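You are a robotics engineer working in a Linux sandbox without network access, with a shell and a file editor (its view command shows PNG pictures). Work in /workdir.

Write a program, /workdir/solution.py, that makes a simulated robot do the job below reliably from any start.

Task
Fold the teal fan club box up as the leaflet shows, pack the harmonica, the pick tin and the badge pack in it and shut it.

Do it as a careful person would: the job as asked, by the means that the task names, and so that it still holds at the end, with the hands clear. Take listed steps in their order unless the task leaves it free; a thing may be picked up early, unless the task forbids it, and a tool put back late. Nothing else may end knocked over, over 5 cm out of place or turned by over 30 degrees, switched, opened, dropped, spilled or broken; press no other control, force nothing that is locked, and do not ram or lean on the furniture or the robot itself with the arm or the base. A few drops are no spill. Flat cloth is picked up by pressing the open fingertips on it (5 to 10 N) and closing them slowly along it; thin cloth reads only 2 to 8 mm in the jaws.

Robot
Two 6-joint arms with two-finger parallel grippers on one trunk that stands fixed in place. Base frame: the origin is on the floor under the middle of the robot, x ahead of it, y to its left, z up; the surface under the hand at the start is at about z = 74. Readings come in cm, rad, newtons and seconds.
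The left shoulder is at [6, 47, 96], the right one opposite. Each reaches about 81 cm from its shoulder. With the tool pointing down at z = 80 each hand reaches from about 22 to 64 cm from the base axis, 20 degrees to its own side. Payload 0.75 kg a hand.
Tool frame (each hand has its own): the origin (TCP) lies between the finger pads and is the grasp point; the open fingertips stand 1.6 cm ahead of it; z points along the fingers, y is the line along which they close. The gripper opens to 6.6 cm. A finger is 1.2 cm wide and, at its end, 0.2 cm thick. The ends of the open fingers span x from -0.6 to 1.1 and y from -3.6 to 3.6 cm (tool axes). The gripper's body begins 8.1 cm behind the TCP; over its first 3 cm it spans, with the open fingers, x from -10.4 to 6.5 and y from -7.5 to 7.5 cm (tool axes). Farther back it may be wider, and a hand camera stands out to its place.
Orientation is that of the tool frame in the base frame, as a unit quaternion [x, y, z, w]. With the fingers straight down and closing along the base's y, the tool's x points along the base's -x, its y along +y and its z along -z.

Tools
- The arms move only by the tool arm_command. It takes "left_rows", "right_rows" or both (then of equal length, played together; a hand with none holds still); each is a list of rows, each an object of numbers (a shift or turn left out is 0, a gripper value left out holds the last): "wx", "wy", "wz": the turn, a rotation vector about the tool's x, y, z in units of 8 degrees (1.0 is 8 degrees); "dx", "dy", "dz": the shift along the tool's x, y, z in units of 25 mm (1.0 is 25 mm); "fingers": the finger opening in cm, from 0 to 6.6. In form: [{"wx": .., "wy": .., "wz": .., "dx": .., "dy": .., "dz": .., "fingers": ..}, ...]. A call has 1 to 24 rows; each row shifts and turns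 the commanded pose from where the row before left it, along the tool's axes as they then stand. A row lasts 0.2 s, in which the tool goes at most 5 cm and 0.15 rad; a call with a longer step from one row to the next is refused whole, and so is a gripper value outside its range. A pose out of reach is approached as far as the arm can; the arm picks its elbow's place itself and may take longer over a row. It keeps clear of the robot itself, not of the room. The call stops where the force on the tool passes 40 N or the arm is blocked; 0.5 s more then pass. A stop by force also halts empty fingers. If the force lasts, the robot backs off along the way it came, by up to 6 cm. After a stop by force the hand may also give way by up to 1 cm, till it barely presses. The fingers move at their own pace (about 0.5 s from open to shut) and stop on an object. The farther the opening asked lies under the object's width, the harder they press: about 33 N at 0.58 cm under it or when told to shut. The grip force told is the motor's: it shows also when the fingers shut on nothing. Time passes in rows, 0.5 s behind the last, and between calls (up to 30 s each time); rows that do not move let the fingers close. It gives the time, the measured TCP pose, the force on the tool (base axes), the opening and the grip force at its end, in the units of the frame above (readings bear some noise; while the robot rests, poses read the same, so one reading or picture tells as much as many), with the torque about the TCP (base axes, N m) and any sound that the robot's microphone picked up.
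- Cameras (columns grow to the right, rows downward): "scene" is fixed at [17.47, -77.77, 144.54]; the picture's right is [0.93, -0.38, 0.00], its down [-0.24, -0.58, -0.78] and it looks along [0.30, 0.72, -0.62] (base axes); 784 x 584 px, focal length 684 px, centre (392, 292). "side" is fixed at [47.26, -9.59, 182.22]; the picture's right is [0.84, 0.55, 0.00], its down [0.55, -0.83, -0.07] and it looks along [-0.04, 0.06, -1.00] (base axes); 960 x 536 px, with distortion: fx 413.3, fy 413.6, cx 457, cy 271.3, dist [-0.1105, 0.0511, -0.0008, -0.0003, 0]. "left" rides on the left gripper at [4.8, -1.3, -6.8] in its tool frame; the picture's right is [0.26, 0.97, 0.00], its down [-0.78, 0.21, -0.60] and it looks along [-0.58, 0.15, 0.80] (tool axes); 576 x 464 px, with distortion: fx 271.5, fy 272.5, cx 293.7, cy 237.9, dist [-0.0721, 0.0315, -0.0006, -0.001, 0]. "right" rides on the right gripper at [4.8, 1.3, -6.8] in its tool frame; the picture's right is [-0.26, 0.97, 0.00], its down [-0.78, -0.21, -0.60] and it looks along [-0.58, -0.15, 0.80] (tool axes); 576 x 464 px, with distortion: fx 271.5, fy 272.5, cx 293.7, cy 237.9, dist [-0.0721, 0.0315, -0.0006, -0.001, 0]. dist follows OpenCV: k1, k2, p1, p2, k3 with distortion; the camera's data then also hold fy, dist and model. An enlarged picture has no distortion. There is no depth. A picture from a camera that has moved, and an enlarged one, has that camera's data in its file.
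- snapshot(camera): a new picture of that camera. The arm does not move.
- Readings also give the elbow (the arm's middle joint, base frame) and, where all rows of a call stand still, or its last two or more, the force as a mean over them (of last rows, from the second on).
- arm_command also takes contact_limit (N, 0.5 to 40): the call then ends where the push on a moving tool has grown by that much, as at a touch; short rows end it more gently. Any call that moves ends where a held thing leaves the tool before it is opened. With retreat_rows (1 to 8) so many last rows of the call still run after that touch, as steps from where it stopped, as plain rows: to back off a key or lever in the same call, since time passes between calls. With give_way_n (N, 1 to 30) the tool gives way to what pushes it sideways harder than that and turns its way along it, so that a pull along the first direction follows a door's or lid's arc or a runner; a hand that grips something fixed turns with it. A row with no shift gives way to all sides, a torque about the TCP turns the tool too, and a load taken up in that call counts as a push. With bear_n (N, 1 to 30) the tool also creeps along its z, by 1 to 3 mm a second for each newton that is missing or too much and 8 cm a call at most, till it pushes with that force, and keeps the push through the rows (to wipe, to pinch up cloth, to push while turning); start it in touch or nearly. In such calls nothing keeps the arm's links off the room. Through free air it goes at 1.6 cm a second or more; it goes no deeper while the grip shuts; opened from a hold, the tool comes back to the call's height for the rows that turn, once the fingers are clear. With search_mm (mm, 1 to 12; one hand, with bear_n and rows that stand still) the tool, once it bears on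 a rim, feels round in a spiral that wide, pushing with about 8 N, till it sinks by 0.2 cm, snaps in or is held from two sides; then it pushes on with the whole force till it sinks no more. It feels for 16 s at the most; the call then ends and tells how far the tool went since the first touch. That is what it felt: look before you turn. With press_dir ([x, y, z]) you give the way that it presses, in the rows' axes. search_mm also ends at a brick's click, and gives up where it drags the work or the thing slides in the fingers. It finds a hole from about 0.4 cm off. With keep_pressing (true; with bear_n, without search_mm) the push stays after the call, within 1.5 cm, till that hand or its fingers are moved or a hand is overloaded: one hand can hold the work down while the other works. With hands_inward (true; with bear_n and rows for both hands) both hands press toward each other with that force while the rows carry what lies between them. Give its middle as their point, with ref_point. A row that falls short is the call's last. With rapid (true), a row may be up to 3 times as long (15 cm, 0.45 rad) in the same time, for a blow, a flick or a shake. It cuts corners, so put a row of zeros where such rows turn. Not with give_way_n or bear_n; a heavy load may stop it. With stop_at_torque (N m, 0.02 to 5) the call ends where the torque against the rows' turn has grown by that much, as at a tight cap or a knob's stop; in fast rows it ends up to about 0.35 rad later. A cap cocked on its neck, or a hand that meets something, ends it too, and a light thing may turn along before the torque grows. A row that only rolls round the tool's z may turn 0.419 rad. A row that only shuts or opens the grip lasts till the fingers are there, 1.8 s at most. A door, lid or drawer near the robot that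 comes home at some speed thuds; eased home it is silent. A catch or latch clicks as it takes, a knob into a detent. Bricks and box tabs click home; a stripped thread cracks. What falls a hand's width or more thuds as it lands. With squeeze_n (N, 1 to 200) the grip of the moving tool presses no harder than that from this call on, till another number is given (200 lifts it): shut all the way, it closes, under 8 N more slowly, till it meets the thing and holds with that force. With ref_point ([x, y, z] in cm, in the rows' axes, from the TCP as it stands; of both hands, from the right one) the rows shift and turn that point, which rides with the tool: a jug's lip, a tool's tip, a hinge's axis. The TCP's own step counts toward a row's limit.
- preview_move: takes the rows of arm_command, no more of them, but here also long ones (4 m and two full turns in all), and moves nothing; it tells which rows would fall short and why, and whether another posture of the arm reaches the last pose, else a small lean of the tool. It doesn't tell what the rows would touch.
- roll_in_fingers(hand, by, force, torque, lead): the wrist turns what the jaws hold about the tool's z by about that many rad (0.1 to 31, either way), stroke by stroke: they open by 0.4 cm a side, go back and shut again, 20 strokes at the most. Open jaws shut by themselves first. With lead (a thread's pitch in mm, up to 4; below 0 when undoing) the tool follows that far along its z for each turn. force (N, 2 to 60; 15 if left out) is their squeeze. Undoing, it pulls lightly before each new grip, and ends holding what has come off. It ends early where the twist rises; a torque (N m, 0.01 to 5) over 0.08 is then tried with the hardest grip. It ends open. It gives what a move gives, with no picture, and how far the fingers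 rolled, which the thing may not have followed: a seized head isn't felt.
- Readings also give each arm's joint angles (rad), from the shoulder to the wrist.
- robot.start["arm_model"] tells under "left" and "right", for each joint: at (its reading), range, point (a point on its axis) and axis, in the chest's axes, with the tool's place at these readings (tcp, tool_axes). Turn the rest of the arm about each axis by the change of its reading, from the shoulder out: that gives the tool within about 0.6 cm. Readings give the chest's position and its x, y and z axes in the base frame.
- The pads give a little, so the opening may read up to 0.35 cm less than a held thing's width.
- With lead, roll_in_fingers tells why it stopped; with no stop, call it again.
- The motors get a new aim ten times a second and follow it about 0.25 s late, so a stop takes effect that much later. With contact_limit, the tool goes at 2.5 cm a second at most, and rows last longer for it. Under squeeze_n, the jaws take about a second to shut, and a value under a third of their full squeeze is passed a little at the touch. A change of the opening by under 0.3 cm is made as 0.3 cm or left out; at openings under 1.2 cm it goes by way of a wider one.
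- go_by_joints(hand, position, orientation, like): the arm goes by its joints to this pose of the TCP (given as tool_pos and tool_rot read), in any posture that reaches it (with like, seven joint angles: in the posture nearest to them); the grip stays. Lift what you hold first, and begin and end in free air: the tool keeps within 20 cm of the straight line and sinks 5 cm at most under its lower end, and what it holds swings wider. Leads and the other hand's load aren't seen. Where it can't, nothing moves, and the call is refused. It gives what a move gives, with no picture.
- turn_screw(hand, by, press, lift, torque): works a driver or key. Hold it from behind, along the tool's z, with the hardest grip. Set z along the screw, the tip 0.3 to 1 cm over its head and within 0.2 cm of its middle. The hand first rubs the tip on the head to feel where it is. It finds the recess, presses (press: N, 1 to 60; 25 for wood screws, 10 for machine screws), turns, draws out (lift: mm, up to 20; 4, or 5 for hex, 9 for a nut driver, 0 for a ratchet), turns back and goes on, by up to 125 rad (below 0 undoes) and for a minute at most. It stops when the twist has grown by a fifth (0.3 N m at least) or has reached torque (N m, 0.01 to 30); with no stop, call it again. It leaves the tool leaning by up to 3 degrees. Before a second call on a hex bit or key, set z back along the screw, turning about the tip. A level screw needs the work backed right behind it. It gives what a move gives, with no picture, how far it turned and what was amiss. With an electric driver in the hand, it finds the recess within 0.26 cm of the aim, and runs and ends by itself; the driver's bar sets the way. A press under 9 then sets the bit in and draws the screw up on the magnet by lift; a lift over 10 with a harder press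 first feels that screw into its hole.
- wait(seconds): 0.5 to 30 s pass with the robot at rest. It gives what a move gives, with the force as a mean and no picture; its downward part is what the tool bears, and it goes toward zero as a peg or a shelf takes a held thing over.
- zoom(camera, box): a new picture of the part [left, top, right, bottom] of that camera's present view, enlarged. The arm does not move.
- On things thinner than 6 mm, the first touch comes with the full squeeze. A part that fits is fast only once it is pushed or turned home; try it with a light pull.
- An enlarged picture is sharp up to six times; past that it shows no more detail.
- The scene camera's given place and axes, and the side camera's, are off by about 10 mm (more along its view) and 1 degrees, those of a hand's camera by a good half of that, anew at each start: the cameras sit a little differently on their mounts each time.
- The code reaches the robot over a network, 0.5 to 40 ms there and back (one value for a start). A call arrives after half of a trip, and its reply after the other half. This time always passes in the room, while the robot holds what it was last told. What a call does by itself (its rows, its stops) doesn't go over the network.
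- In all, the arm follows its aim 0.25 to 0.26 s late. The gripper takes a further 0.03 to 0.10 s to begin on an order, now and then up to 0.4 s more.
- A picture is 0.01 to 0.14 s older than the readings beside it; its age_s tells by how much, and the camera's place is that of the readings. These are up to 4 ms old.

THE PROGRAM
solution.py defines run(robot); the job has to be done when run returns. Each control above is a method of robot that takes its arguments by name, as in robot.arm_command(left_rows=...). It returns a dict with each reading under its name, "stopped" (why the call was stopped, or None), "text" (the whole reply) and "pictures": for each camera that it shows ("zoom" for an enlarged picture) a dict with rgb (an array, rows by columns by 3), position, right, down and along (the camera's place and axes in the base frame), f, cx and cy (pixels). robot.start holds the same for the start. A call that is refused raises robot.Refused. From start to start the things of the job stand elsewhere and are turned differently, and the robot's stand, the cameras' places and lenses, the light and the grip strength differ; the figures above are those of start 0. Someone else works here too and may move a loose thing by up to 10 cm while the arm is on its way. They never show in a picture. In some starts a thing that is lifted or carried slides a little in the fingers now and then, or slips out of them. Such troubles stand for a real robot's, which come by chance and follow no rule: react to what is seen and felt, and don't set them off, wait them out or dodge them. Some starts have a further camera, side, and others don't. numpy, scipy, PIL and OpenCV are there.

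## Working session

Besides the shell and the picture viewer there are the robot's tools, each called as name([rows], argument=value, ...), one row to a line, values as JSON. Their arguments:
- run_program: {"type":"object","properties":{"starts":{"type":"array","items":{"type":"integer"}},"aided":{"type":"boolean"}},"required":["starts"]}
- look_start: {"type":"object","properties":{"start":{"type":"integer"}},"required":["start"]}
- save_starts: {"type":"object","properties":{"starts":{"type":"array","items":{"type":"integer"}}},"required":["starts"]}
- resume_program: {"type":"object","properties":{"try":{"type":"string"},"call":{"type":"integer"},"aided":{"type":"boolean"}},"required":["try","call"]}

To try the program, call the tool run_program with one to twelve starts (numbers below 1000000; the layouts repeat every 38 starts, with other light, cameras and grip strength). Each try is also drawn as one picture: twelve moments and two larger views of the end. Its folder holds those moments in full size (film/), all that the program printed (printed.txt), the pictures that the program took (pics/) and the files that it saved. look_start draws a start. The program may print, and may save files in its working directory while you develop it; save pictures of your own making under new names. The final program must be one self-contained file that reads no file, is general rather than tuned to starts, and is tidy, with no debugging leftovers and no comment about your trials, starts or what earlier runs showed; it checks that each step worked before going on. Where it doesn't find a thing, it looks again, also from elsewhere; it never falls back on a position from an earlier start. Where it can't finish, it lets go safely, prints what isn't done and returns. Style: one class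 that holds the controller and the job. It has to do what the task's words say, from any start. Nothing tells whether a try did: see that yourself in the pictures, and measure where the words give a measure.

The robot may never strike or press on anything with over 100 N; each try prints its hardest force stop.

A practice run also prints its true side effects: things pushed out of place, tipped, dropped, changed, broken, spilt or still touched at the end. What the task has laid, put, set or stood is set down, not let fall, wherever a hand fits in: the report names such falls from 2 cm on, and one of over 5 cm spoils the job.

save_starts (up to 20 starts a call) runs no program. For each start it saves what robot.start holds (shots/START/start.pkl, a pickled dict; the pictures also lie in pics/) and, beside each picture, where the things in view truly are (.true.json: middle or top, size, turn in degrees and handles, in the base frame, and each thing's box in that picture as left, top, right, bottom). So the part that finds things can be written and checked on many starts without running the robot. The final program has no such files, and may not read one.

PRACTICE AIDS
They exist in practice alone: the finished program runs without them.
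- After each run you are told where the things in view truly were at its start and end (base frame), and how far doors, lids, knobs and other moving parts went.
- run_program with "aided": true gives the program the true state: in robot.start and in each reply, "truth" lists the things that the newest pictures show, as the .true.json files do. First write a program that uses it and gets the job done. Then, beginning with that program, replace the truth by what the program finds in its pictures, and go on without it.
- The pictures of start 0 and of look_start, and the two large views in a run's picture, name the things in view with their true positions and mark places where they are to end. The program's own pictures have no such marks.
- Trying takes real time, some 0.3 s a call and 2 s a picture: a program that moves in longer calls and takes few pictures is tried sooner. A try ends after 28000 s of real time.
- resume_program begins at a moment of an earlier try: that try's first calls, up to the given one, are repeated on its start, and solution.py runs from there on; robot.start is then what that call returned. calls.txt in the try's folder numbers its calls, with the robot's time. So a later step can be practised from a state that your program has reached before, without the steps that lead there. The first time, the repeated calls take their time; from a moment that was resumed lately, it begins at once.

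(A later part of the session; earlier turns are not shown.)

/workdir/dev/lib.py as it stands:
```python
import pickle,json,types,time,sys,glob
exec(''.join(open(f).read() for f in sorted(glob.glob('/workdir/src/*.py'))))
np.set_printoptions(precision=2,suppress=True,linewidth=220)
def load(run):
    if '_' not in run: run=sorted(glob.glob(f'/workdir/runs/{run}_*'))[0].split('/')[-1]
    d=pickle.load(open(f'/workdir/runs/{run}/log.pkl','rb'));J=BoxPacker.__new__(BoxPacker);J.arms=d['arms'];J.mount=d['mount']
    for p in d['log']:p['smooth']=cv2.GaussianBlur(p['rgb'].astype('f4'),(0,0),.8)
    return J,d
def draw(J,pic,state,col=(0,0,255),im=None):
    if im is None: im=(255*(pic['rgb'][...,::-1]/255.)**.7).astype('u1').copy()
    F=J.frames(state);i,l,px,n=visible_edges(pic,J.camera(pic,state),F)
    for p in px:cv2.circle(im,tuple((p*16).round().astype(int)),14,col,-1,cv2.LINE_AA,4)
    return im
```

```bash
cd /workdir; cat src/b_core.py
```

```text
# Layout of the estimate: box (x, y, yaw), fold angles, joint and camera-mount errors of each
# arm, errors of the fixed cameras, and the jitter of the newest picture.
BOX, FOLDS = slice(0, 3), slice(3, 17)
ERRORS = {"left": slice(17, 29), "right": slice(29, 41), "scene": slice(41, 47), "side": slice(47, 53)}
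JITTER = slice(53, 59)
ARM_SPREAD = [0.015, 0.015, 0.015, 0.05, 0.05, 0.05] + [0.45] * 3 + [0.01] * 3
FIXED_SPREAD = [1.2, 1.2, 2.0, 0.018, 0.018, 0.018]
JITTER_SPREAD = np.array([0.04] * 3 + [0.002] * 3)
JOINTS = [0, 1, 3, 4, 5, 6]
STIFFNESS = np.array([60, 240, 260, 70, 300, 30])  # of the joints, N m per rad
# Silhouette of a finger in the tool frame (y from its inner tip), as straight pieces.
FINGER_LINES = np.array([[(1.32, 1.34, -0.9), (0.8, 0.2, 1.67)], [(0.55, 0.01, 1.67), (-0.17, 0.0, 1.67)],
                         [(-0.17, 0.0, 1.67), (-1.11, 0.26, -0.9)]])


class BoxPacker:
    def __init__(self, robot):
        self.robot = robot
        self.reading = robot.start
        self.arms = {}
        for hand in HANDS:
            model = robot.start["arm_model"][hand]
            self.arms[hand] = {
                "rest": np.array(model["at"])[JOINTS],
                "range": np.array(model["range"])[JOINTS],
                "points": np.array(model["point"])[JOINTS] + robot.start["chest position"],
                "axes": np.array([unit(model["axis"][k]) for k in JOINTS]),
                "tool": frame(Rotation.from_matrix(np.transpose(model["tool_axes"])).as_matrix(),
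                              np.add(model["tcp"], robot.start["chest position"]))}
        self.mount = {hand: inverse(self.read_pose(hand)) @ read_picture(robot.start["pictures"][hand])["pose"]
                      for hand in HANDS}
        self.command = {hand: self.read_pose(hand) for hand in HANDS}
        self.aim = {hand: self.read_joints(hand) for hand in HANDS}
        self.slack = {hand: np.zeros(6) for hand in HANDS}
        self.learnt = {hand: np.zeros((2, 6)) for hand in HANDS}
        self.fixed_cameras = [name for name in ("scene", "side") if name in robot.start["pictures"]]
        self.state = np.zeros(59)
        self.cover = np.diag(np.square([3, 3, 4] + [0.3] * 14 + ARM_SPREAD * 2 + FIXED_SPREAD * 2 + [1] * 6))

    # ------------------------------------------------------------ kinematics

    def read_pose(self, hand):
        return frame(Rotation.from_quat(self.reading[hand + "_tool_rot"]).as_matrix(),
                     self.reading[hand + "_tool_pos"])

    def read_joints(self, hand):
        return np.array(self.reading[hand + "_joint angles"])[JOINTS]

    def forward(self, hand, joints):
        """Tool pose and Jacobian at these joint angles."""
        arm, chain, points, axes = self.arms[hand], np.eye(4), [], []
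        for point, axis, angle in zip(arm["points"], arm["axes"], joints - arm["rest"]):
            points.append(carry(chain, point))
            axes.append(chain[:3, :3] @ axis)
            chain = chain @ about(point, turn(axis * angle))
        tool = chain @ arm["tool"]
        return tool, np.hstack([np.cross(axes, tool[:3, 3] - points), axes]).T

    def solve(self, hand, pose, seed):
        """Joint angles near seed that reach pose, or None."""
        joints = seed.copy()
        for _ in range(30):
            tool, jacobian = self.forward(hand, joints)
            miss = np.r_[pose[:3, 3] - tool[:3, 3], rotvec(pose[:3, :3] @ tool[:3, :3].T)]
            if abs(miss[:3]).max() < 0.002 and abs(miss[3:]).max() < 1e-4:
                return joints
            step = np.linalg.lstsq(jacobian, miss, rcond=None)[0]
            joints += step * min(1, 0.4 / abs(step).max())
            joints[2] = max(joints[2], 0.2)
        return None

    def joint_errors(self, hand):
        return self.state[ERRORS[hand]][:6]

    def tool(self, hand):
        """Where the tool truly is."""
        joints = self.read_joints(hand)
        return (self.forward(hand, joints + self.joint_errors(hand))[0] @ inverse(self.forward(hand, joints)[0])
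                @ self.read_pose(hand))

    def posture(self, hand, pose):
        """True joint angles for pose with the elbow up and the wrist unflipped, or None if out of range."""
        arm = self.arms[hand]
        wrist = carry(pose, [0, 0, -20]) - arm["points"][1]
        home = arm["points"][4] - arm["points"][1]
        swing = np.radians(wrap(np.degrees(np.arctan2(wrist[1], wrist[0]) - np.arctan2(home[1], home[0]))))
        seed = np.array([arm["rest"][0] + swing * arm["axes"][0, 2], 0.6, 1.2, 0, 1.3, 0])
        start = self.forward(hand, seed)[0]
        seed[5] += np.radians(wrap(lean_and_spin(pose[:3, :3])[1] - lean_and_spin(start[:3, :3])[1])) \
            * np.sign(arm["axes"][5, 2])
        joints = self.solve(hand, pose, seed)
        if joints is None:
            return None
        joints[5] = np.radians(wrap(np.degrees(joints[5])))
        return joints if self.in_range(hand, joints, 0.12) and joints[2] > 0.4 else None

    def in_range(self, hand, joints, margin):
        low, high = self.arms[hand]["range"].T
        return ((joints - self.joint_errors(hand) > low + margin) & (joints - self.joint_errors(hand) < high - margin)).all()

    # ------------------------------------------------------------ motion

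    def play(self, rows, **options):
        """Send rows ({hand: list}) in calls of at most 24."""
        count = max(map(len, rows.values()))
        for first in range(0, count, 24):
            part = {hand + "_rows": (some + [{"dx": 0}] * (count - len(some)))[first:first + 24]
                    for hand, some in rows.items()}
            self.reading = self.robot.arm_command(**part, **options)
            if self.reading["stopped"] or "out of reach" in self.reading["text"]:
                for hand in rows:
                    self.aim[hand], self.slack[hand] = self.read_joints(hand), np.zeros(6)
                    self.command[hand] = self.forward(hand, self.aim[hand] + self.softness(hand, self.aim[hand]).mean(0))[0]
                return False
        return True

    def rows_to(self, hand, joints):
        """Rows that take the commanded pose to these read joint angles."""
        goal, rows = self.forward(hand, joints)[0], []
        whole = inverse(self.command[hand]) @ goal
        count = int(max(np.linalg.norm(whole[:3, 3]) / 4.9, np.linalg.norm(rotvec(whole[:3, :3])) / 0.148)) + 1
        for left in range(count, 0, -1):
            rest = inverse(self.command[hand]) @ goal
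            shift, spin = rest[:3, 3] / left, rotvec(rest[:3, :3]) / left
            rows.append(dict(zip(("dx", "dy", "dz", "wx", "wy", "wz"), map(float, np.r_[shift / 2.5, np.degrees(spin) / 8]))))
            self.command[hand] = self.command[hand] @ twist(np.r_[shift, spin])
        return rows

    def trace(self, hand, poses, pace):
        """True joint angles, one set a row, along straight lines through poses."""
        joints = self.aim[hand] + self.joint_errors(hand)
        last, track = self.forward(hand, joints)[0], []
        for pose in poses:
            (lean_a, spin_a), (lean_b, spin_b) = lean_and_spin(last[:3, :3]), lean_and_spin(pose[:3, :3])
            spin = wrap(spin_b - spin_a)
            limit = self.arms[hand]["range"][5, 1]
            end = self.posture(hand, pose)
            if end is not None and abs(end[5] - joints[5] - np.radians(spin) * np.sign(self.arms[hand]["axes"][5, 2])) > limit:
                spin -= 360 * np.sign(spin)
            swing = np.radians(np.hypot(np.linalg.norm(lean_b - lean_a), spin))
            count = int(max(np.linalg.norm(pose[:3, 3] - last[:3, 3]) / pace, swing / min(0.13, 0.08 * pace))) + 1
            for share in np.arange(1, count + 1) / count:
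                step = frame(attitude(lean_a + share * (lean_b - lean_a), spin_a + share * spin),
                             last[:3, 3] + share * (pose[:3, 3] - last[:3, 3]))
                joints = self.solve(hand, step, joints)
                if joints is None or not self.in_range(hand, joints, 0.03):
                    raise Trouble(f"the {hand} hand cannot reach {np.round(step[:3, 3], 1)} {joints}")
                track.append(joints)
            last = pose
        return track

    def softness(self, hand, joints):
        """The lead that each joint needs over its aim while it turns down, and while it turns up."""
        wrist = carry(self.forward(hand, joints)[0], [0, 0, -14]) - self.arms[hand]["points"][1]
        load = np.hypot(*wrist[:2]) / 50
        sag = np.radians([0, -1.0 * load, -0.45, 0, -0.05, 0])
        drag = np.radians([0.16, 0.35 + 0.45 * load, 0.36, 0.12, 0.18, 0.15])
        return np.array([sag - drag, sag + drag]) + self.learnt[hand]

    def rows_at(self, hand, joints, force=np.zeros(3)):
        """Rows to these read joint angles, led for friction and for a force (N, base axes) to be exerted."""
        self.aim[hand] = joints
        low, high = self.softness(hand, joints)
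        lead = (low + high + self.slack[hand] * (high - low)) / 2
        lead += self.forward(hand, joints)[1][:3].T @ force / 100 / STIFFNESS
        return self.rows_to(hand, joints + lead)

    def rows_for(self, hand, poses, pace=3.0, fingers=None, force=np.zeros(3)):
        """Rows through true poses."""
        rows = []
        for joints in self.trace(hand, poses, pace):
            joints = joints - self.joint_errors(hand)
            self.slack[hand] = np.clip(self.slack[hand] + (joints - self.aim[hand]) / np.radians(0.12), -1, 1)
            rows += self.rows_at(hand, joints, force)
        if fingers is not None:
            rows[0]["fingers"] = float(fingers)
        return rows

    def move(self, hand, poses, pace=3.0, fingers=None, rest=0, press=0, push=(0, 0), **options):
        """Go through poses, bearing down with press newtons and along u, v with push.  False if stopped."""
        rows = self.rows_for(hand, poses, pace, fingers, self.box()[:3, :3] @ [*push, -press])
        return self.play({hand: rows + [{"dx": 0}] * rest}, **options)

    def lag(self, hand):
        """From the TCP to its aim, in base axes."""
        return self.forward(hand, self.aim[hand])[0][:3, 3] - self.read_pose(hand)[:3, 3]

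    def settle(self, hand, tolerance=0.1):
        """In free air, work off what friction has left between the tool and its aim."""
        for _ in range(4):
            if np.linalg.norm(self.lag(hand)) < tolerance:
                break
            miss = self.aim[hand] - self.read_joints(hand)
            self.learnt[hand] += 0.8 * miss * [self.slack[hand] == -1, self.slack[hand] == 1]
            self.slack[hand] = np.where(abs(miss) > 0.001, np.sign(miss), self.slack[hand])
            self.play({hand: self.rows_at(hand, self.aim[hand]) + [{"dx": 0}]})

    def synchronise(self, hand):
        """In free air, make the robot's commanded pose a known one."""
        self.aim[hand], self.slack[hand] = self.read_joints(hand), np.zeros(6)
        self.learnt[hand] = np.zeros((2, 6))
        pose = self.forward(hand, self.aim[hand] + self.softness(hand, self.aim[hand]).mean(0))[0]
        self.reading = self.robot.go_by_joints(hand=hand, position=pose[:3, 3].tolist(),
                                               orientation=Rotation.from_matrix(pose[:3, :3]).as_quat().tolist())
        self.command[hand] = pose

    def grip(self, hand, opening, rows=3, **options):
        self.play({hand: [{"fingers": float(opening)}] * rows}, **options)

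    def width(self, hand):
        return self.reading[hand + "_grip_width"]

    def squeeze(self, hand):
        return self.reading[hand + "_grasp_force"]

    # ------------------------------------------------------------ the estimate

    def box(self, state=None):
        x, y, yaw = (self.state if state is None else state)[BOX]
        return frame(rot(Z, yaw), (x, y, TABLE + HALF))

    def fold(self, name):
        return self.state[3 + CREASES.index(name)]

    def frames(self, state=None):
        state = self.state if state is None else state
        return panel_frames(self.box(state), state[FOLDS])

    def forget(self, index, spread, value=None):
        """Widen one entry of the estimate, after something may have moved it."""
        self.cover[index, index] += spread ** 2
        if value is not None:
            self.state[index] = value

    def expect(self, name, angle, spread):
        k = 3 + CREASES.index(name)
        self.cover[k], self.cover[:, k] = 0, 0
        self.forget(k, spread, angle)

    def doubt(self, name):
        k = 3 + CREASES.index(name)
        return np.sqrt(self.cover[k, k])

    def loosen_box(self, shift, yaw):
        for index, spread in enumerate((shift, shift, yaw)):
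            self.forget(index, spread)

    def camera(self, picture, state=None):
        """Where the camera of this picture truly was."""
        state = self.state if state is None else state
        name, pose = picture["camera"], picture["pose"]
        errors = state[ERRORS[name]]
        if name in HANDS:
            joints = picture["joints"]
            pose = self.forward(name, joints + errors[:6])[0] @ inverse(self.forward(name, joints)[0]) @ pose
        return pose @ twist(errors[-6:])

    def label(self, name, data):
        picture = dict(read_picture(data), camera=name)
        if name in HANDS:
            picture["joints"] = self.read_joints(name)
        return picture

    def snap(self, name):
        return self.label(name, self.robot.snapshot(camera=name)["pictures"][name])

    def slopes(self, picture, state, points, normals, panels):
        """Derivatives, by the state, of where points on the panels fall along the pixel normals."""
        pose = self.camera(picture, state) @ twist(state[JITTER])
        here = project(picture, pose, points)
        pull = np.column_stack([((project(picture, pose, points + 1e-3 * axis) - here) * normals).sum(1) / 1e-3
                                for axis in np.eye(3)])
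        moment = np.cross(points, pull)
        slopes, frames = np.zeros((len(points), len(state))), self.frames(state)
        slopes[:, :2] = pull[:, :2]
        slopes[:, 2] = np.radians(np.cross(points - frames[0, :3, 3], pull)[:, 2])
        for k, name in enumerate(CREASES):
            point, axis = carry(frames[k + 1], PANELS[name][1]), frames[k + 1, :3, :3] @ PANELS[name][2]
            slopes[:, 3 + k] = np.radians(np.cross(points - point, pull) @ axis) * CARRIES[k, panels]
        for k in np.r_[ERRORS[picture["camera"]], JITTER]:
            nudged = state.copy()
            nudged[k] += 1e-5
            change = (self.camera(picture, nudged) @ twist(nudged[JITTER]) @ inverse(pose) - np.eye(4)) / 1e-5
            slopes[:, k] = -pull @ change[:3, 3] - moment @ change[(2, 0, 1), (1, 2, 0)]
        return slopes

    def fit(self, picture, prior, cover, state, wanted):
        """Refine state on the wanted edges.  Gives the state, its covariance and how many edge points fit."""
        trust, result = np.linalg.inv(cover), (prior, cover, 0)
        for shrink in (1, 0.7, 0.45, 0.3, 0.18, 0.1, 0, 0):
            index, local, pixels, normals = visible_edges(
                picture, self.camera(picture, state) @ twist(state[JITTER]), self.frames(state), wanted)
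            if len(index) < 12:
                return prior, cover, 0
            panels = EDGE_PANEL[index]

            def placed(guess):
                own = self.frames(guess)[panels]
                return np.einsum("nij,nj->ni", own[:, :3, :3], local) + own[:, :3, 3]

            slopes = self.slopes(picture, state, placed(state), normals, panels)
            width = np.sqrt(np.einsum("ni,ij,nj->n", slopes, cover, slopes))
            reach = np.maximum(3.0, shrink * np.minimum(50, 2.2 * width))
            found, offset = match_outline(picture, pixels, normals, reach)
            found &= abs(offset - slopes @ (prior - state)) < 3.5 * width + 2
            if found.sum() < 12:
                return prior, cover, 0
            goal = pixels + offset[:, None] * normals
            for sharpness in (3, 5, 8):
                scale = np.maximum(0.7, reach / sharpness)
                pose = self.camera(picture, state) @ twist(state[JITTER])
                miss = ((project(picture, pose, placed(state)) - goal) * normals).sum(1)
                weight = found / (1 + (miss / scale) ** 2) / (2 * scale) ** 2
                total = trust + slopes.T @ (slopes * weight[:, None])
                state = state - np.linalg.solve(total, slopes.T @ (weight * miss) + trust @ (state - prior))
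            result = state, np.linalg.inv(total), int((found & (abs(miss) < 1.5)).sum())
        return result

    def track(self, picture):
        """Fit the estimate to the card's edges in a picture.  Gives the number of edge points that fit."""
        prior, cover = self.state.copy(), self.cover.copy()
        prior[JITTER], cover[JITTER], cover[:, JITTER] = 0, 0, 0
        cover[JITTER, JITTER] = np.diag(JITTER_SPREAD ** 2)
        spread = np.sqrt(np.diag(cover)[FOLDS])
        doubtful = spread > 5

        def known():
            return ~CARRIES[doubtful].any(0)[EDGE_PANEL]

        state, new_cover, count = self.fit(picture, prior, cover, prior, known())
        pose = self.camera(picture, state) @ twist(state[JITTER])
        found_one = False
        for k in np.flatnonzero(doubtful):
            doubtful[k] = False
            wanted, votes = known() & CARRIES[k][EDGE_PANEL], []
            angles = np.arange(max(0, prior[3 + k] - 3 * spread[k]), min(180, prior[3 + k] + 3 * spread[k]), 2.0)
            for angle in angles:
                guess = np.where(np.arange(len(state)) == 3 + k, angle, state)
                votes.append(edge_votes(picture, *visible_edges(picture, pose, self.frames(guess), wanted)[2:])
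                             - 0.5 * ((angle - prior[3 + k]) / spread[k]) ** 2)
            doubtful[k] = max(votes) < 4
            if not doubtful[k]:
                state, found_one = state.copy(), True
                state[3 + k] = prior[3 + k] = angles[np.argmax(votes)]
                cover[3 + k], cover[:, 3 + k] = 0, 0
                cover[3 + k, 3 + k] = 3 ** 2
        if found_one:
            state, new_cover, count = self.fit(picture, prior, cover, state, known())
        self.state, self.cover = state, new_cover
        return count

    def sight_fingers(self, picture):
        """Correct the hand camera's mount from where the open fingers show in its picture."""
        hand = picture["camera"]
        shares = np.linspace(0.15, 0.85, 6)[:, None, None]
        way = np.tile(FINGER_LINES[:, 1] - FINGER_LINES[:, 0], (6, 1))
        points = (FINGER_LINES[:, 0] + shares * way[:3]).reshape(-1, 3) + [0, self.reading[hand + "_grip_width"] / 2, 0]
        points, way = np.vstack([points, points * (1, -1, 1)]), np.vstack([way, way * (1, -1, 1)])
        columns = np.r_[ERRORS[hand]][6:]
        prior, trust = self.state.copy(), np.linalg.inv(self.cover)

        def pixels_of(places, errors):
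            return project(picture, self.mount[hand] @ twist(errors), places)

        state = prior.copy()
        for reach in (12, 8, 5, 3, 3):
            pixels = pixels_of(points, state[columns])
            normals = (pixels_of(points + 0.01 * way, state[columns]) - pixels)[:, ::-1] * (-1, 1)
            normals *= (np.sign(points[:, 1]) / np.linalg.norm(normals, axis=1))[:, None]
            steps = np.arange(-reach - 6, reach + 6.01, 0.5)
            green = colours_at(picture, pixels[:, None] + steps[None, :, None] * normals[:, None])[..., 1]
            offset, score = best_peak(np.gradient(gaussian_filter1d(green, 1.0, axis=1), axis=1),
                                      np.roll(green, -4, 1) > 1.5 * np.roll(green, 4, 1), steps, reach)
            if (score > 1).mean() < 0.7:
                return False
            slopes = np.zeros((len(points), len(state)))
            slopes[:, columns] = np.column_stack([((pixels_of(points, state[columns] + 1e-5 * nudge) - pixels)
                                                   * normals).sum(1) / 1e-5 for nudge in np.eye(6)])
            weight = (score > 1) / (1 + (2 * offset / reach) ** 2) / 2.5 ** 2
            total = trust + slopes.T @ (slopes * weight[:, None])
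            state = state + np.linalg.solve(total, slopes.T @ (weight * offset) - trust @ (state - prior))
        self.state, self.cover = state, np.linalg.inv(total)
        return True

    def place(self, point, lean=(0, 0), spin=0, part=(0.25, 0, TIP)):
        """The TCP pose that brings a part of the tool to a point; point, lean and spin are in the box frame."""
        return self.box() @ frame(attitude(lean, spin), point) @ frame(origin=np.negative(part))

    def locate_blank(self, pictures):
        evidence = np.zeros(MAP_SHAPE)
        for picture in pictures:
            colours = from_above(picture, self.camera(picture), TABLE)
            teal = tealness(colours)
            evidence += (teal > 0.12) * 1.0 - ((teal < -0.04) & (colours[..., 0] > 60))
        place, score = find_flat_blank(np.clip(evidence, -1, 1))
        self.state[BOX] = place
        return score
```

```bash
cd /workdir; cat src/c_job.py; cat dev/e8.py; cat dev/harness.py; cat dev/build.py
```

```text
    # ------------------------------------------------------------ looking

    def look(self, hand):
        return self.track(self.snap(hand))

    def tip(self, hand, side=0):
        """Box-frame place of the fingertip on that side of the tool, or of the point between both."""
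        return carry(inverse(self.box()) @ self.tool(hand), (0.25, side * self.width(hand) / 2, TIP))

    def park(self, hand):
        sign = 1 if hand == "left" else -1
        high = self.tool(hand)
        high[2, 3] = max(high[2, 3], TABLE + 16)
        self.move(hand, [high, frame(attitude((0, 0), -20 * sign), (30, 30 * sign, 100))])

    def hop(self, hand, pose, fingers=None, height=9):
        """Go to a pose by way of a height (of the fingertips) that is clear of the box."""
        way = [self.tool(hand), pose.copy()]
        if np.linalg.norm(way[0][:2, 3] - pose[:2, 3]) < 1 and abs(rotvec(way[0][:3, :3] @ pose[:3, :3].T)).max() < 0.1:
            way = []
        for point in way:
            point[2, 3] = max(point[2, 3], TABLE + height + TIP)
        self.move(hand, way + [pose], fingers=fingers, rest=1)

    def inspect(self, hand, spot, spin, lean=(0, 0), height=11):
        self.hop(hand, self.place((*spot, height), lean, spin))
        return self.look(hand)

    def survey(self):
        """Find the blank, and learn each arm's errors by seeing it from several postures."""
        pictures = [self.label(name, self.robot.start["pictures"][name]) for name in self.fixed_cameras + list(HANDS)]
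        self.locate_blank(pictures)
        for picture in pictures:
            self.track(picture)
        for hand in HANDS:
            self.synchronise(hand)
        self.park("left")
        self.study("right", [(-6, -6, 88, (0, 0), 0), (-6, 4, 86, (15, 15), -60), (-4, -12, 84, (25, -10), 40),
                             (-8, -2, 84, (-10, 20), 110), (-4, -14, 88, (0, 0), 170), (-8, 6, 83, (0, 30), 60)])

    def study(self, hand, views):
        x, y = self.state[:2]
        for ahead, aside, z, lean, spin in views:
            self.move(hand, [frame(attitude(lean, spin), (np.clip(x + ahead, 30, 42), y + aside, z))], fingers=OPEN, rest=2)
            self.look(hand)
        self.sight_fingers(self.snap(hand))

    # ------------------------------------------------------------ holding and sliding the box

    def bear_on(self, hand, pose, press):
        """Come down onto the card with the tool at pose, and bear on it."""
        self.move(hand, [frame(origin=0.6 * Z) @ pose], pace=1.5, rest=1)
        self.settle(hand, 0.15)
        self.move(hand, [pose], pace=0.5, rest=1, press=press)

    def lift_off(self, hand, height=8):
        pose = self.tool(hand)
        self.move(hand, [frame(origin=0.6 * Z) @ pose], pace=0.5)
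        self.move(hand, [frame(origin=height * Z) @ pose])

    def slide_box(self, x, y, yaw=0, spot=(0, -4), lean=(0, 10)):
        """Press the open right fingertips on the floor and slide the box to a place."""
        for _ in range(5):
            self.hop("right", self.place((*spot, 7), lean, 90), OPEN)
            self.look("right")
            start, goal = self.state[BOX].copy(), np.array([x, y, yaw])
            if (abs(goal - start) < (1.3, 1.3, 3)).all():
                return
            hold = self.place((*spot, 0.25), lean, 90)
            self.bear_on("right", hold, 8)
            grasp = inverse(self.box()) @ self.tool("right")
            hold = inverse(self.box()) @ hold
            shares = np.linspace(0, 1, 9)[1:, None] ** (1, 0.6 if y < start[1] else 1.6, 1)
            self.move("right", [self.box(start + share * (goal - start)) @ hold for share in shares], 1.2, press=14, rest=1)
            moved = self.tool("right") @ inverse(grasp)
            self.state[BOX] = *moved[:2, 3], np.degrees(np.arctan2(moved[1, 0], moved[0, 0]))
            self.loosen_box(0.8, 3)
            self.lift_off("right", 4)
        raise Trouble("the box could not be slid into reach")

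    # ------------------------------------------------------------ folding with one hand

    def astride(self, spot, out, spin, roll, width):
        """The pose with the inner fingertip on a spot; a positive roll lifts the finger that lies towards out."""
        inner = -np.sign(polar(spin + 90) @ out)
        part = (0.25, inner * (width / 2 + 0.25 * (roll > 0)), TIP)
        return self.place((*(spot - 0.25 * (roll > 0) * out), 0.17), roll * out, spin, part)

    def land_astride(self, spot, out, spin, tilt):
        self.hop("right", frame(origin=4 * Z) @ self.astride(spot, out, spin, tilt, OPEN), OPEN)
        self.look("right")
        self.bear_on("right", self.astride(spot, out, spin, tilt, OPEN), 10)

    def pinch_and_roll(self, out, spin, opening, squeeze, roll):
        """Shut the jaws on a panel's edge and roll about the inner fingertip.  Gives that one's place."""
        inner = -np.sign(polar(spin + 90) @ out)
        self.grip("right", opening, 7, squeeze_n=squeeze)
        self.note("closed")
        spot, width = self.tip("right", inner)[:2], self.width("right")
        self.move("right", [self.astride(spot, out, spin, 0, width)], 0.8, press=18, push=-4 * out)
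        self.grip("right", opening, 2, squeeze_n=squeeze + 3)
        self.move("right", [self.astride(spot, out, spin, roll, width)], 0.8, press=18, push=-4 * out)
        self.note("rolled")
        return self.tip("right", inner)[:2] + 0.25 * out

    def roll_back(self, spot, out, spin, roll):
        """Let the panel spring back, and stand open astride it again."""
        width = self.width("right")
        self.move("right", [self.astride(spot, out, spin, roll / 2, width)], 1.2, press=10)
        wide = min(OPEN, width + 1.5)
        self.move("right", [self.astride(spot, out, spin, roll / 2 - 4, wide), self.astride(spot, out, spin, 0, wide)],
                  1.2, wide, press=9)
        self.note("rest")

    def ratchet(self, name, crease, out, spin, span, goal):
        """With the right hand alone, work a panel up off the table till it rests at goal degrees or more."""
        for tilt in (-2.2, -2.8, -1.7, -2.2, -3.4, -2.2, -1.2, -2.8, -2.2, -4):
            angle = self.fold(name)
            self.land_astride(crease - (OPEN - span - 0.5) * out, out, spin, tilt * (angle < 4))
            while angle < goal:
                roll = 24 if angle < 6 else 45
                spot = self.pinch_and_roll(out, spin, (span - 0.5) * (angle < 6), 6 if angle < 25 else 12, roll)
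                width = self.width("right")
                if self.squeeze("right") < 2 or width < 0.12:
                    break
                angle = springback(roll + (82 if width < 1 else max(angle + 6, np.degrees(np.arccos(min(1, width / span))))))
                self.roll_back(spot, out, spin, roll)
            self.grip("right", OPEN)
            self.loosen_box(1.2, 3)
            self.expect(name, angle, 12)
            self.lift_off("right")
            self.synchronise("right")
            self.inspect("right", 0.5 * crease, spin)
            self.note("lifted")
            if self.fold(name) > goal - 3:
                return
        raise Trouble(f"the {name} panel could not be raised")

    def raise_side(self, name):
        out = np.array([SIGN[name], 0.0])
        self.ratchet(name, 8.15 * out, out, 90, 5.0, 60)

    # ------------------------------------------------------------ folding with both hands

    def hold_down(self, hand, spot, lean, spin, opening=0, press=16):
        """Pin the box to the table with the fingertips."""
        self.hop(hand, self.place((*spot, 6), lean, spin), opening)
        self.look(hand)
        self.bear_on(hand, self.place((*spot, 0.25), lean, spin), press)

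    def touching(self, name, angles, point, depth, lean, spin, side, opening, face=-1):
        """The pose in which a finger (side 0: both, shut), depth behind its tip, touches a point of a panel."""
        state = self.state.copy()
        for crease, angle in angles.items():
            state[3 + CREASES.index(crease)] = angle
        panel = inverse(self.box()) @ self.frames(state)[NAMES.index(name)]
        normal = attitude(lean, spin).T @ panel[:3, 2] * -face
        corners = np.array([(0.3 + a * (0.5 + 0.37 * t), sign * (opening / 2 + b), TIP - t) for t in (0, depth)
                            for a in (-1, 1) for b in (0.1 * t, 0.2 + 0.44 * t) for sign in ([side] if side else (-1, 1))])
        middle = corners[len(corners) // 2:].mean(0)
        part = middle + ((corners - middle) @ normal).max() * normal
        return self.place(carry(panel, (*point, face * HALF)), lean, spin, part)

    def fold_ear(self, side, end):
        """Push an ear round with the fingers; a back ear is then pinched flat against its side."""
        name, sign = f"{side} {end} ear", SIGN[side]
        point, lean = (sign * 12.9, SIGN[end] * 11.7), (0, 21 if end == "front" else 8)
        goal = 50 if end == "front" else 82

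        def at(angle, opening=0):
            return self.touching(name, {name: angle}, point, 2.0, lean, -90, -sign * (opening > 0), opening)

        def arc(first, last, opening=0):
            return [at(angle, opening) for angle in np.linspace(first, last, int(abs(last - first) / 15) + 2)[1:]]

        for _ in range(3):
            first = self.fold(name) - 18
            self.hop("right", frame(origin=5 * Z) @ at(first), 0)
            self.look("right")
            self.move("right", [at(first)], 1.5)
            if end == "front":
                self.move("right", arc(first, 120), 1.0, rest=1)
                self.note("pushed")
                self.move("right", arc(120, goal - 5), 1.5)
            else:
                middle = max(first, 45)
                self.move("right", arc(first, middle), 1.0)
                self.move("right", [at(middle + 15, OPEN)], 1.2, OPEN)
                self.move("right", arc(middle + 15, 140, OPEN), 1.0)
                self.note("pushed")
                self.move("right", [at(140, 4.5)], 0.6, 4.5, squeeze_n=15)
                self.note("narrow")
                self.move("right", [at(165, 1.4)], 0.5, 1.4, 2)
                self.note("pinched")
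                self.move("right", [at(140, OPEN)] + arc(140, goal, OPEN), 1.2, OPEN)
            self.lift_off("right", 7)
            self.loosen_box(0.3, 1.5)
            self.expect(name, goal + 8, 12)
            self.expect(side, self.fold(side), 3)
            self.inspect("right", (sign * 5, 9 if end == "front" else -4), -90, (0, 12))
            self.note("ear")
            self.est()
            if self.fold(name) > goal:
                return
        raise Trouble(f"the {name} does not stay folded in")
def experiment(j):
    j.hold_down('left',(0,11.2),(10,-33),0,press=18);j.note('hold','left')
    name='far back ear';sign=1
    at=lambda a,s:j.touching(name,{name:a,'far':s},(12.5,-13),2.3,(-12,8),-90,0,0)
    j.hop('right',frame(origin=5*Z)@at(-15,65),0);j.look('right');j.est()
    j.move('right',[at(-15,65)],1.5)
    for a,s in((0,65),(8,67),(15,70),(25,73),(40,76),(60,76),(80,70),(100,62),(120,55)):
        j.move('right',[at(a,s)],1,rest=1);j.note(f'{a} {s}')
    j.move('right',[at(90,65),at(50,65)],1);j.lift_off('right');j.note('off')

import pickle, base64, zlib, traceback, time
np.set_printoptions(precision=2, suppress=True, linewidth=220)
SHORT = {'right side':'near','left side':'far','right front ear':'near front ear','left front ear':'far front ear','right back ear':'near back ear','left back ear':'far back ear','front wall':'front','wall top':'top','inner wall':'inner','back wall':'back','lid':'lid','lid flap':'flap','right lid wing':'near wing','left lid wing':'far wing'}
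class Proxy:
    def __init__(s, robot, n0=0):
        s.r, s.start, s.Refused, s.n, s.truth, s.fresh = robot, robot.start, robot.Refused, n0, {}, {}
        s.take(robot.start)
    def take(s, r):
        if 'truth' in r:
            s.fresh = {}
            for o in r['truth']:
                n = o['name'].replace('teal fan club box', '').strip() or 'box'
                s.truth[SHORT.get(n, n)] = s.fresh[SHORT.get(n, n)] = o
    def __getattr__(s, name):
        def f(**k):
            s.n += 1
            r = getattr(s.r, name)(**k); s.take(r)
            if r.get('stopped'): print('   STOPPED call', s.n, r['stopped'])
            for l in r['text'].split('\n'):
                if any(w in l.lower() for w in ('sound', 'click', 'thud', 'hear', 'short', 'crack')): print('   NOTE call', s.n, l[:200])
            return r
        return f
class Dev(BoxPacker):
    def __init__(s, robot, saved=None):
        s.log, s.moves = [], []
        if saved:
            s.__dict__.update(pickle.loads(zlib.decompress(base64.b64decode(saved)))); s.robot = Proxy(robot, s.n0)
            if 'slack' not in s.__dict__: s.slack={h:np.zeros(6) for h in HANDS}; s.learnt={h:np.zeros((2,6)) for h in HANDS}
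        else:
            BoxPacker.__init__(s, Proxy(robot))
    def checkpoint(s, name):
        s.n0 = s.robot.n
        d = {k: v for k, v in s.__dict__.items() if k not in ('robot', 'log', 'moves')}
        d['reading'] = {k: v for k, v in s.reading.items() if k not in ('pictures', 'truth')}
        pickle.dump(d, open(f'ck_{name}.pkl', 'wb')); print('== checkpoint', name, 'call', s.n0, 't', s.reading['time'])
    def play(s, rows, **o):
        ok = BoxPacker.play(s, rows, **o)
        for h in rows: s.moves.append((s.robot.n, h, s.aim[h].copy(), s.slack[h].copy(), s.read_joints(h), s.read_pose(h), s.command[h].copy(), s.reading[h+'_ft_force']+s.reading[h+'_ft_torque']))
        return ok
    def snap(s, name):
        p = BoxPacker.snap(s, name); p['call'] = s.robot.n
        s.log.append(dict({k: v for k, v in p.items() if k != 'smooth'}, state=s.state.copy(), cover=s.cover.copy(), truth=dict(s.robot.fresh), reading={k: v for k, v in s.reading.items() if k not in ('pictures', 'truth', 'text')}))
        return p
    def track(s, p, *a, **k):
        n = BoxPacker.track(s, p, *a, **k)
        if s.log and s.log[-1].get('call') == p.get('call'): s.log[-1].update(after=s.state.copy(), n=n)
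        return n
    def tr(s, tag=''):
        t = s.robot.fresh; b = t.get('box')
        print('  ', tag, 'call', s.robot.n, 'true', b and (b['centre'], wrap(b['yaw']+180), b['tilt']), {k: round(t[k]['now']) for k in CREASES if k in t and abs(t[k]['now']) >= .5}, 'est', s.state[BOX])
    def cheat(s):
        for k in CREASES:
            if k in s.robot.fresh: s.state[3+CREASES.index(k)] = s.robot.fresh[k]['now']
    def say(s, hand, tag='', point=(0, 0, TIP)):
        T = s.tool(hand); A = s.forward(hand, s.aim[hand]+s.joint_errors(hand))[0]; I = inverse(s.box())
        print('  ', tag, hand, 'aim', carry(I@A, point), 'is', carry(I@T, point), 'F', np.array(s.reading[hand+'_ft_force'])@s.box()[:3,:3], 'w', s.reading[hand+'_grip_width'], s.reading[hand+'_grasp_force'])
    def peek(s, tag, hand='right', part=(0.25, 0, TIP), cam='scene'):
        s.snap(cam); t = s.robot.fresh; b = t.get('box'); T = s.tool(hand); A = s.forward(hand, s.aim[hand]+s.joint_errors(hand))[0]; I = inverse(s.box())
        print(' ', tag, s.robot.n, b and (*b['centre'], wrap(b['yaw']+180), b['tilt']), {k: round(t[k]['now'],1) for k in CREASES if k in t and abs(t[k]['now']) >= .7}, 'aim', carry(I@A, part), 'is', carry(I@T, part), 'F', (np.array(s.reading[hand+'_ft_force'])@s.box()[:3,:3]).round(0), 'w', s.reading[hand+'_grip_width'], s.reading[hand+'_grasp_force'])
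    def dump(s):
        pickle.dump(dict(log=s.log, moves=s.moves, arms=s.arms, mount=s.mount), open('log.pkl', 'wb'))
def run(robot):
    j = Dev(robot, SAVED)
    try: experiment(j)
    except Exception: print(traceback.format_exc())
    j.dump(); print('\n' * 3000)
def note(s, tag, hand='right'):
    if 'truth' in s.reading or s.robot.truth:
        s.snap(getattr(s, 'notecam', 'scene')); t = s.robot.fresh; b = t.get('box')
    else: t = {}; b = None
    A = s.forward(hand, s.aim[hand]+s.joint_errors(hand))[0]; I = inverse(s.box())
    print(' ', tag, s.robot.n, b and (*b['centre'], wrap(b['yaw']+180), b['tilt']), {k: round(t[k]['now'],1) for k in CREASES if k in t and abs(t[k]['now']) >= 1.5}, 'aim', carry(I@A, (.25,0,TIP)), 'is', s.tip(hand), 'F', (np.array(s.reading[hand+'_ft_force'])@s.box()[:3,:3]).round(0), 'w', s.width(hand), s.squeeze(hand))
Dev.note = note
def est(s): print('   est', s.state[BOX], {k: round(s.fold(k),1) for k in CREASES if abs(s.fold(k)) > 1.5})
Dev.est = est
import sys,glob,base64,zlib
# build.py exp.py [checkpoint.pkl]  |  build.py final
src=''.join(open(f).read() for f in sorted(glob.glob('/workdir/src/*.py')))
if sys.argv[1]!='final':
    saved=base64.b64encode(zlib.compress(open(sys.argv[2],'rb').read())).decode() if len(sys.argv)>2 else None
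    src+=open('/workdir/dev/harness.py').read()+f'SAVED={saved!r}\n'+open(sys.argv[1]).read()
compile(src,'s','exec');open('/workdir/solution.py','w').write(src)
```

View /workdir/start0/pics/000_scene.png

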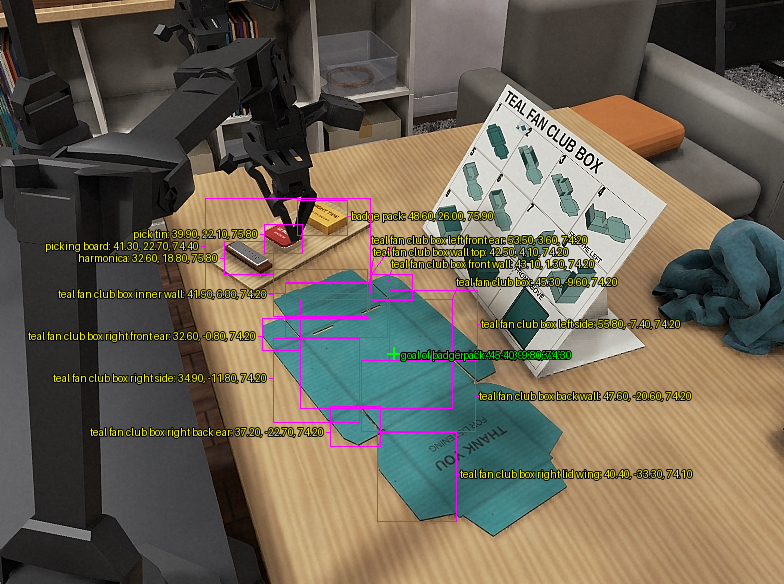

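```bash
cd /workdir; cat dev/mock.py dev/show.py dev/pr.sh; cat dev/e7.py; ls runs/026_start2 runs/026_start2/film; cat dev/layouts.py
```

```text
# kinematic dry run of solution.py: mock.py START [true box x y yaw]
import sys,pickle,os,io,contextlib,json
import numpy as np
G={};exec(open('/workdir/solution.py').read(),G);globals().update({k:v for k,v in G.items() if not k.startswith('__')})
os.makedirs('/tmp/mock',exist_ok=True);os.chdir('/tmp/mock')
from scipy.spatial import cKDTree
def cub(x,y,z):
    g=[np.linspace(a,b,int(abs(b-a)/1.)+2) for a,b in(x,y,z)];p=np.stack(np.meshgrid(*g),-1).reshape(-1,3)
    return p[np.any([(p[:,k]==g[k][0])|(p[:,k]==g[k][-1]) for k in range(3)],0)]
BODY=np.vstack([cub((-3,3),(-7.5,7.5),(-8.1,-11)),cub((-10.4,-3),(-2.5,2.5),(-8.1,-13)),cub((3,6.5),(-3,3),(-6,-10)),cub((-3,3),(-3,3),(-11,-22))])
def hull(w):
    f=[(0.3+a*(.5+.37*t),sg*(w/2+b*(.2+.44*t)),TIP-t) for t in np.arange(0,8,1.) for a in(-1,0,1) for b in(0,1) for sg in(-1,1)]
    return np.vstack([BODY,f])
CARD=[]
for k,n in enumerate(NAMES):
    g=np.stack(np.meshgrid(np.arange(-14,14,.5),np.arange(-35,20,.5)),-1).reshape(-1,2);g=np.vstack([g[within(PANELS[n][3],g)],EDGE_PLACE[EDGE_PANEL==k,:2]]);CARD.append(np.c_[g,0*g[:,0]])
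JOB=[]
_i=G['Dev'].__init__
def init(s,*a): JOB.append(s);_i(s,*a)
G['Dev'].__init__=init
G['Dev'].squeeze=lambda s,h:5
G['Dev'].width=lambda s,h:max(.3,s.reading[h+'_grip_width'])
G['Dev'].note=lambda s,t,h='right':setattr(m,'tag',t)
class Mock:
    Refused=RuntimeError
    def __init__(s,d):
        d['truth']=[dict(name=n,now=60) for n in CREASES]
        s.start=d;s.J=BoxPacker(s);s.q={h:s.J.read_joints(h) for h in HANDS};s.c={h:s.J.read_pose(h) for h in HANDS};s.w={h:6.6 for h in HANDS};s.t=0;s.n=0
        if SAVED:
            v=pickle.loads(zlib.decompress(base64.b64decode(SAVED)));s.c=dict(v['command']);s.q=dict(v['aim']);s.w={h:v['reading'][h+'_grip_width'] for h in HANDS};s.n=v['n0']
    def reply(s):
        s.n+=1;r=dict(s.start,time=s.t,text='',stopped=None);r.pop('truth',0)
        for h in HANDS:
            q=s.q[h]-s.J.softness(h,s.q[h]).mean(0);T=s.J.forward(h,q)[0]
            r.update({h+'_tool_pos':T[:3,3],h+'_tool_rot':Rotation.from_matrix(T[:3,:3]).as_quat(),h+'_joint angles':np.insert(q,2,0),h+'_grip_width':s.w[h]})
        return r
    def arm_command(s,left_rows=None,right_rows=None,**k):
        R=dict(left=left_rows,right=right_rows);n=max(len(r or[]) for r in R.values());assert n<=24;worst=[99,99,99,99,99];C=cKDTree(np.vstack([carry(f,c) for f,c in zip(JOB[0].frames(),CARD)]))
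        for i in range(n):
            for h in HANDS:
                if R[h]:
                    r=R[h][i];x=np.r_[[r.get(a,0)*2.5 for a in('dx','dy','dz')],[np.radians(r.get(a,0)*8) for a in('wx','wy','wz')]]
                    assert np.linalg.norm(x[:3])<=5 and np.linalg.norm(x[3:])<=.15
                    s.c[h]=s.c[h]@twist(x);q=s.J.solve(h,s.c[h],s.q[h]);s.w[h]=r.get('fingers',s.w[h])
                    if q is None:print('MOCK unreachable',s.n+1,h)
                    else:s.q[h]=q
            T={h:s.J.forward(h,s.q[h]-s.J.softness(h,s.q[h]).mean(0)+JOB[0].joint_errors(h))[0] for h in HANDS};P={h:carry(T[h],hull(s.w[h])) for h in HANDS};A=np.vstack(list(P.values()));B=np.vstack([p[:len(BODY)] for p in P.values()])
            worst=np.minimum(worst,[cKDTree(P['left']).query(P['right'],distance_upper_bound=6)[0].min(),np.hypot(np.maximum(A[:,0]-18.5,0),np.maximum(A[:,2]-83,0)).min(),B[:,2].min()-74,C.query(B,distance_upper_bound=6)[0].min(),np.r_[A[A[:,1]>7,2],99].min()-76.9])
        bad=np.where(worst<[2.3,1.2,1.2,1.2,1.2],worst.round(1),9);new=(bad!=getattr(s,'bad',9)).any() and (bad<9).any();s.bad=bad
        if new:print('MOCK call',s.n+1,'after',getattr(s,'tag',''),'hands/stand/table/card/items',worst)
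        s.t+=.5+.2*n;return s.reply()
    def go_by_joints(s,hand,position,orientation,like=None):
        s.c[hand]=frame(Rotation.from_quat(orientation).as_matrix(),position);s.q[hand]=s.J.solve(hand,s.c[hand],s.q[hand]);return s.reply()
    def snapshot(s,camera):
        s.n+=1;p=s.start['pictures'][camera];return dict(text='',stopped=None,pictures={camera:dict(p,rgb=p['rgb']*0)})
    def wait(s,seconds):return s.reply()
m=Mock(pickle.load(open(f'/workdir/shots/{sys.argv[1]}/start.pkl','rb')));buf=io.StringIO()
G['MOCK']=True;G['STIFFNESS']=G['STIFFNESS']*1e6
with contextlib.redirect_stdout(buf):run(m)
o=buf.getvalue();i=o.find('Traceback')
print('\n'.join(l for l in o.split('\n') if l.startswith('MOCK') or 'checkpoint' in l));print(o[i:].strip()[-900:] if i>=0 else 'ok',m.n,round(m.t))
import sys;sys.path.insert(0,'/workdir/dev')
from lib import *
# show.py RUN calls... : logged pictures (scene ones cropped round the box), suffix d draws the estimate
J,d=load(sys.argv[1]);ims=[]
for a in sys.argv[2:]:
    p=min(d['log'],key=lambda p:abs(p['call']-int(a.rstrip('d'))))
    im=draw(J,p,p.get('after',p['state'])) if a.endswith('d') else (255*(p['rgb'][...,::-1]/255.)**.7).astype('u1')
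    if p['camera'] in('scene','side'):
        c=project(p,J.camera(p,p['state']),carry(J.box(p['state']),[[0,0,4]]))[0];h=100 if p['camera']=='scene' else 70
        im=cv2.warpAffine(im,np.array([[232/h,0,288-232/h*c[0]],[0,232/h,232-232/h*c[1]]]),(576,464),flags=cv2.INTER_CUBIC)
    im=cv2.resize(im,(576,464));cv2.putText(im,f"{p['call']} {p['camera']}",(4,16),0,.6,(0,255,255),1);ims.append(im)
n=2 if len(ims)<5 else 3
while len(ims)%n:ims.append(ims[0]*0)
W=np.vstack([np.hstack(ims[i:i+n]) for i in range(0,len(ims),n)])
cv2.imwrite('/tmp/a.png',W if n==2 else cv2.resize(W,None,fx=.8,fy=.8,interpolation=cv2.INTER_AREA))
#!/bin/bash
# print the newest run's output
n=$(ls /workdir/runs | tail -1 | cut -c1-3)
for d in /workdir/runs/${n}_*; do echo "#### $d"; grep -v '^$' $d/printed.txt | tail -n ${1:-80} | sed 's/np.float64//g' | cut -c1-250; done; date
LEFT=[(-8,22,90,(5,-10),-50),(-4,20,87,(25,-20),20),(-8,18,86,(0,-35),-100),(-8,20,88,(15,-15),-170),(-8,16,85,(30,-25),-50)]
def experiment(j):
    j.raise_side('far');j.est()
    j.slide_box(40,-21);j.note('slid');j.est()
    j.raise_side('near');j.est()
    j.checkpoint('sides')
    j.park('right');j.study('left',LEFT)
    j.checkpoint('hold')
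    for side in('far','near'):
        j.hold_down('left',(-5.5*SIGN[side],16.5),(10+5*(side=='near'),-27),0);j.note('hold','left')
        for end in('front','back'): j.fold_ear(side,end)
        j.lift_off('left')
    j.checkpoint('ears')
runs/026_start2:
calls.txt
film
film.png
log.pkl
pics
printed.txt
solution.py

runs/026_start2/film:
00_47s.png
01_66s.png
02_86s.png
03_104s.png
04_124s.png
05_156s.png
06_176s.png
07_211s.png
08_225s.png
09_228s.png
10_232s.png
11_237s.png
exec(open('/workdir/dev/lib.py').read())
S=5;ims=[]
for s in range(20):
    T={}
    for f in glob.glob(f'/workdir/shots/{s}/pics/*.true.json'):
        for t in json.load(open(f))['things']:T[t['name']]=t
    d=pickle.load(open(f'/workdir/shots/{s}/start.pkl','rb'))
    p=read_picture(d['pictures']['side'])
    xs=np.arange(85,5,-1/3);ys=np.arange(45,-60,-1/3)
    im=from_above(p,p['pose'],74,np.dstack(np.meshgrid(xs,ys,indexing='ij'))).astype('u1')[...,::-1].copy()
    px=lambda q:(int((45-q[1])*3),int((85-q[0])*3))
    for h in(47,-47):cv2.circle(im,px((6,h)),58*3,(0,0,255),1)
    cv2.line(im,px((18.5,45)),px((18.5,-60)),(255,0,0),1);cv2.drawMarker(im,px((40,0)),(0,255,255),0,8)
    cv2.putText(im,str(s),(3,16),0,.6,(0,255,255),2);ims.append(im)
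    b=T['teal fan club box'];B=T.get('picking board',dict(yaw=0,centre=[0,0]));L=T.get('fan club box leaflet')
    C=np.array([[a*7,c*14] for a in(-1,1) for c in(-1,1)])@rot(Z,B['yaw'])[:2,:2].T+B['centre'][:2]
cv2.imwrite('/tmp/m.png',np.vstack([np.hstack(ims[i:i+5]) for i in range(0,20,5)]))
```

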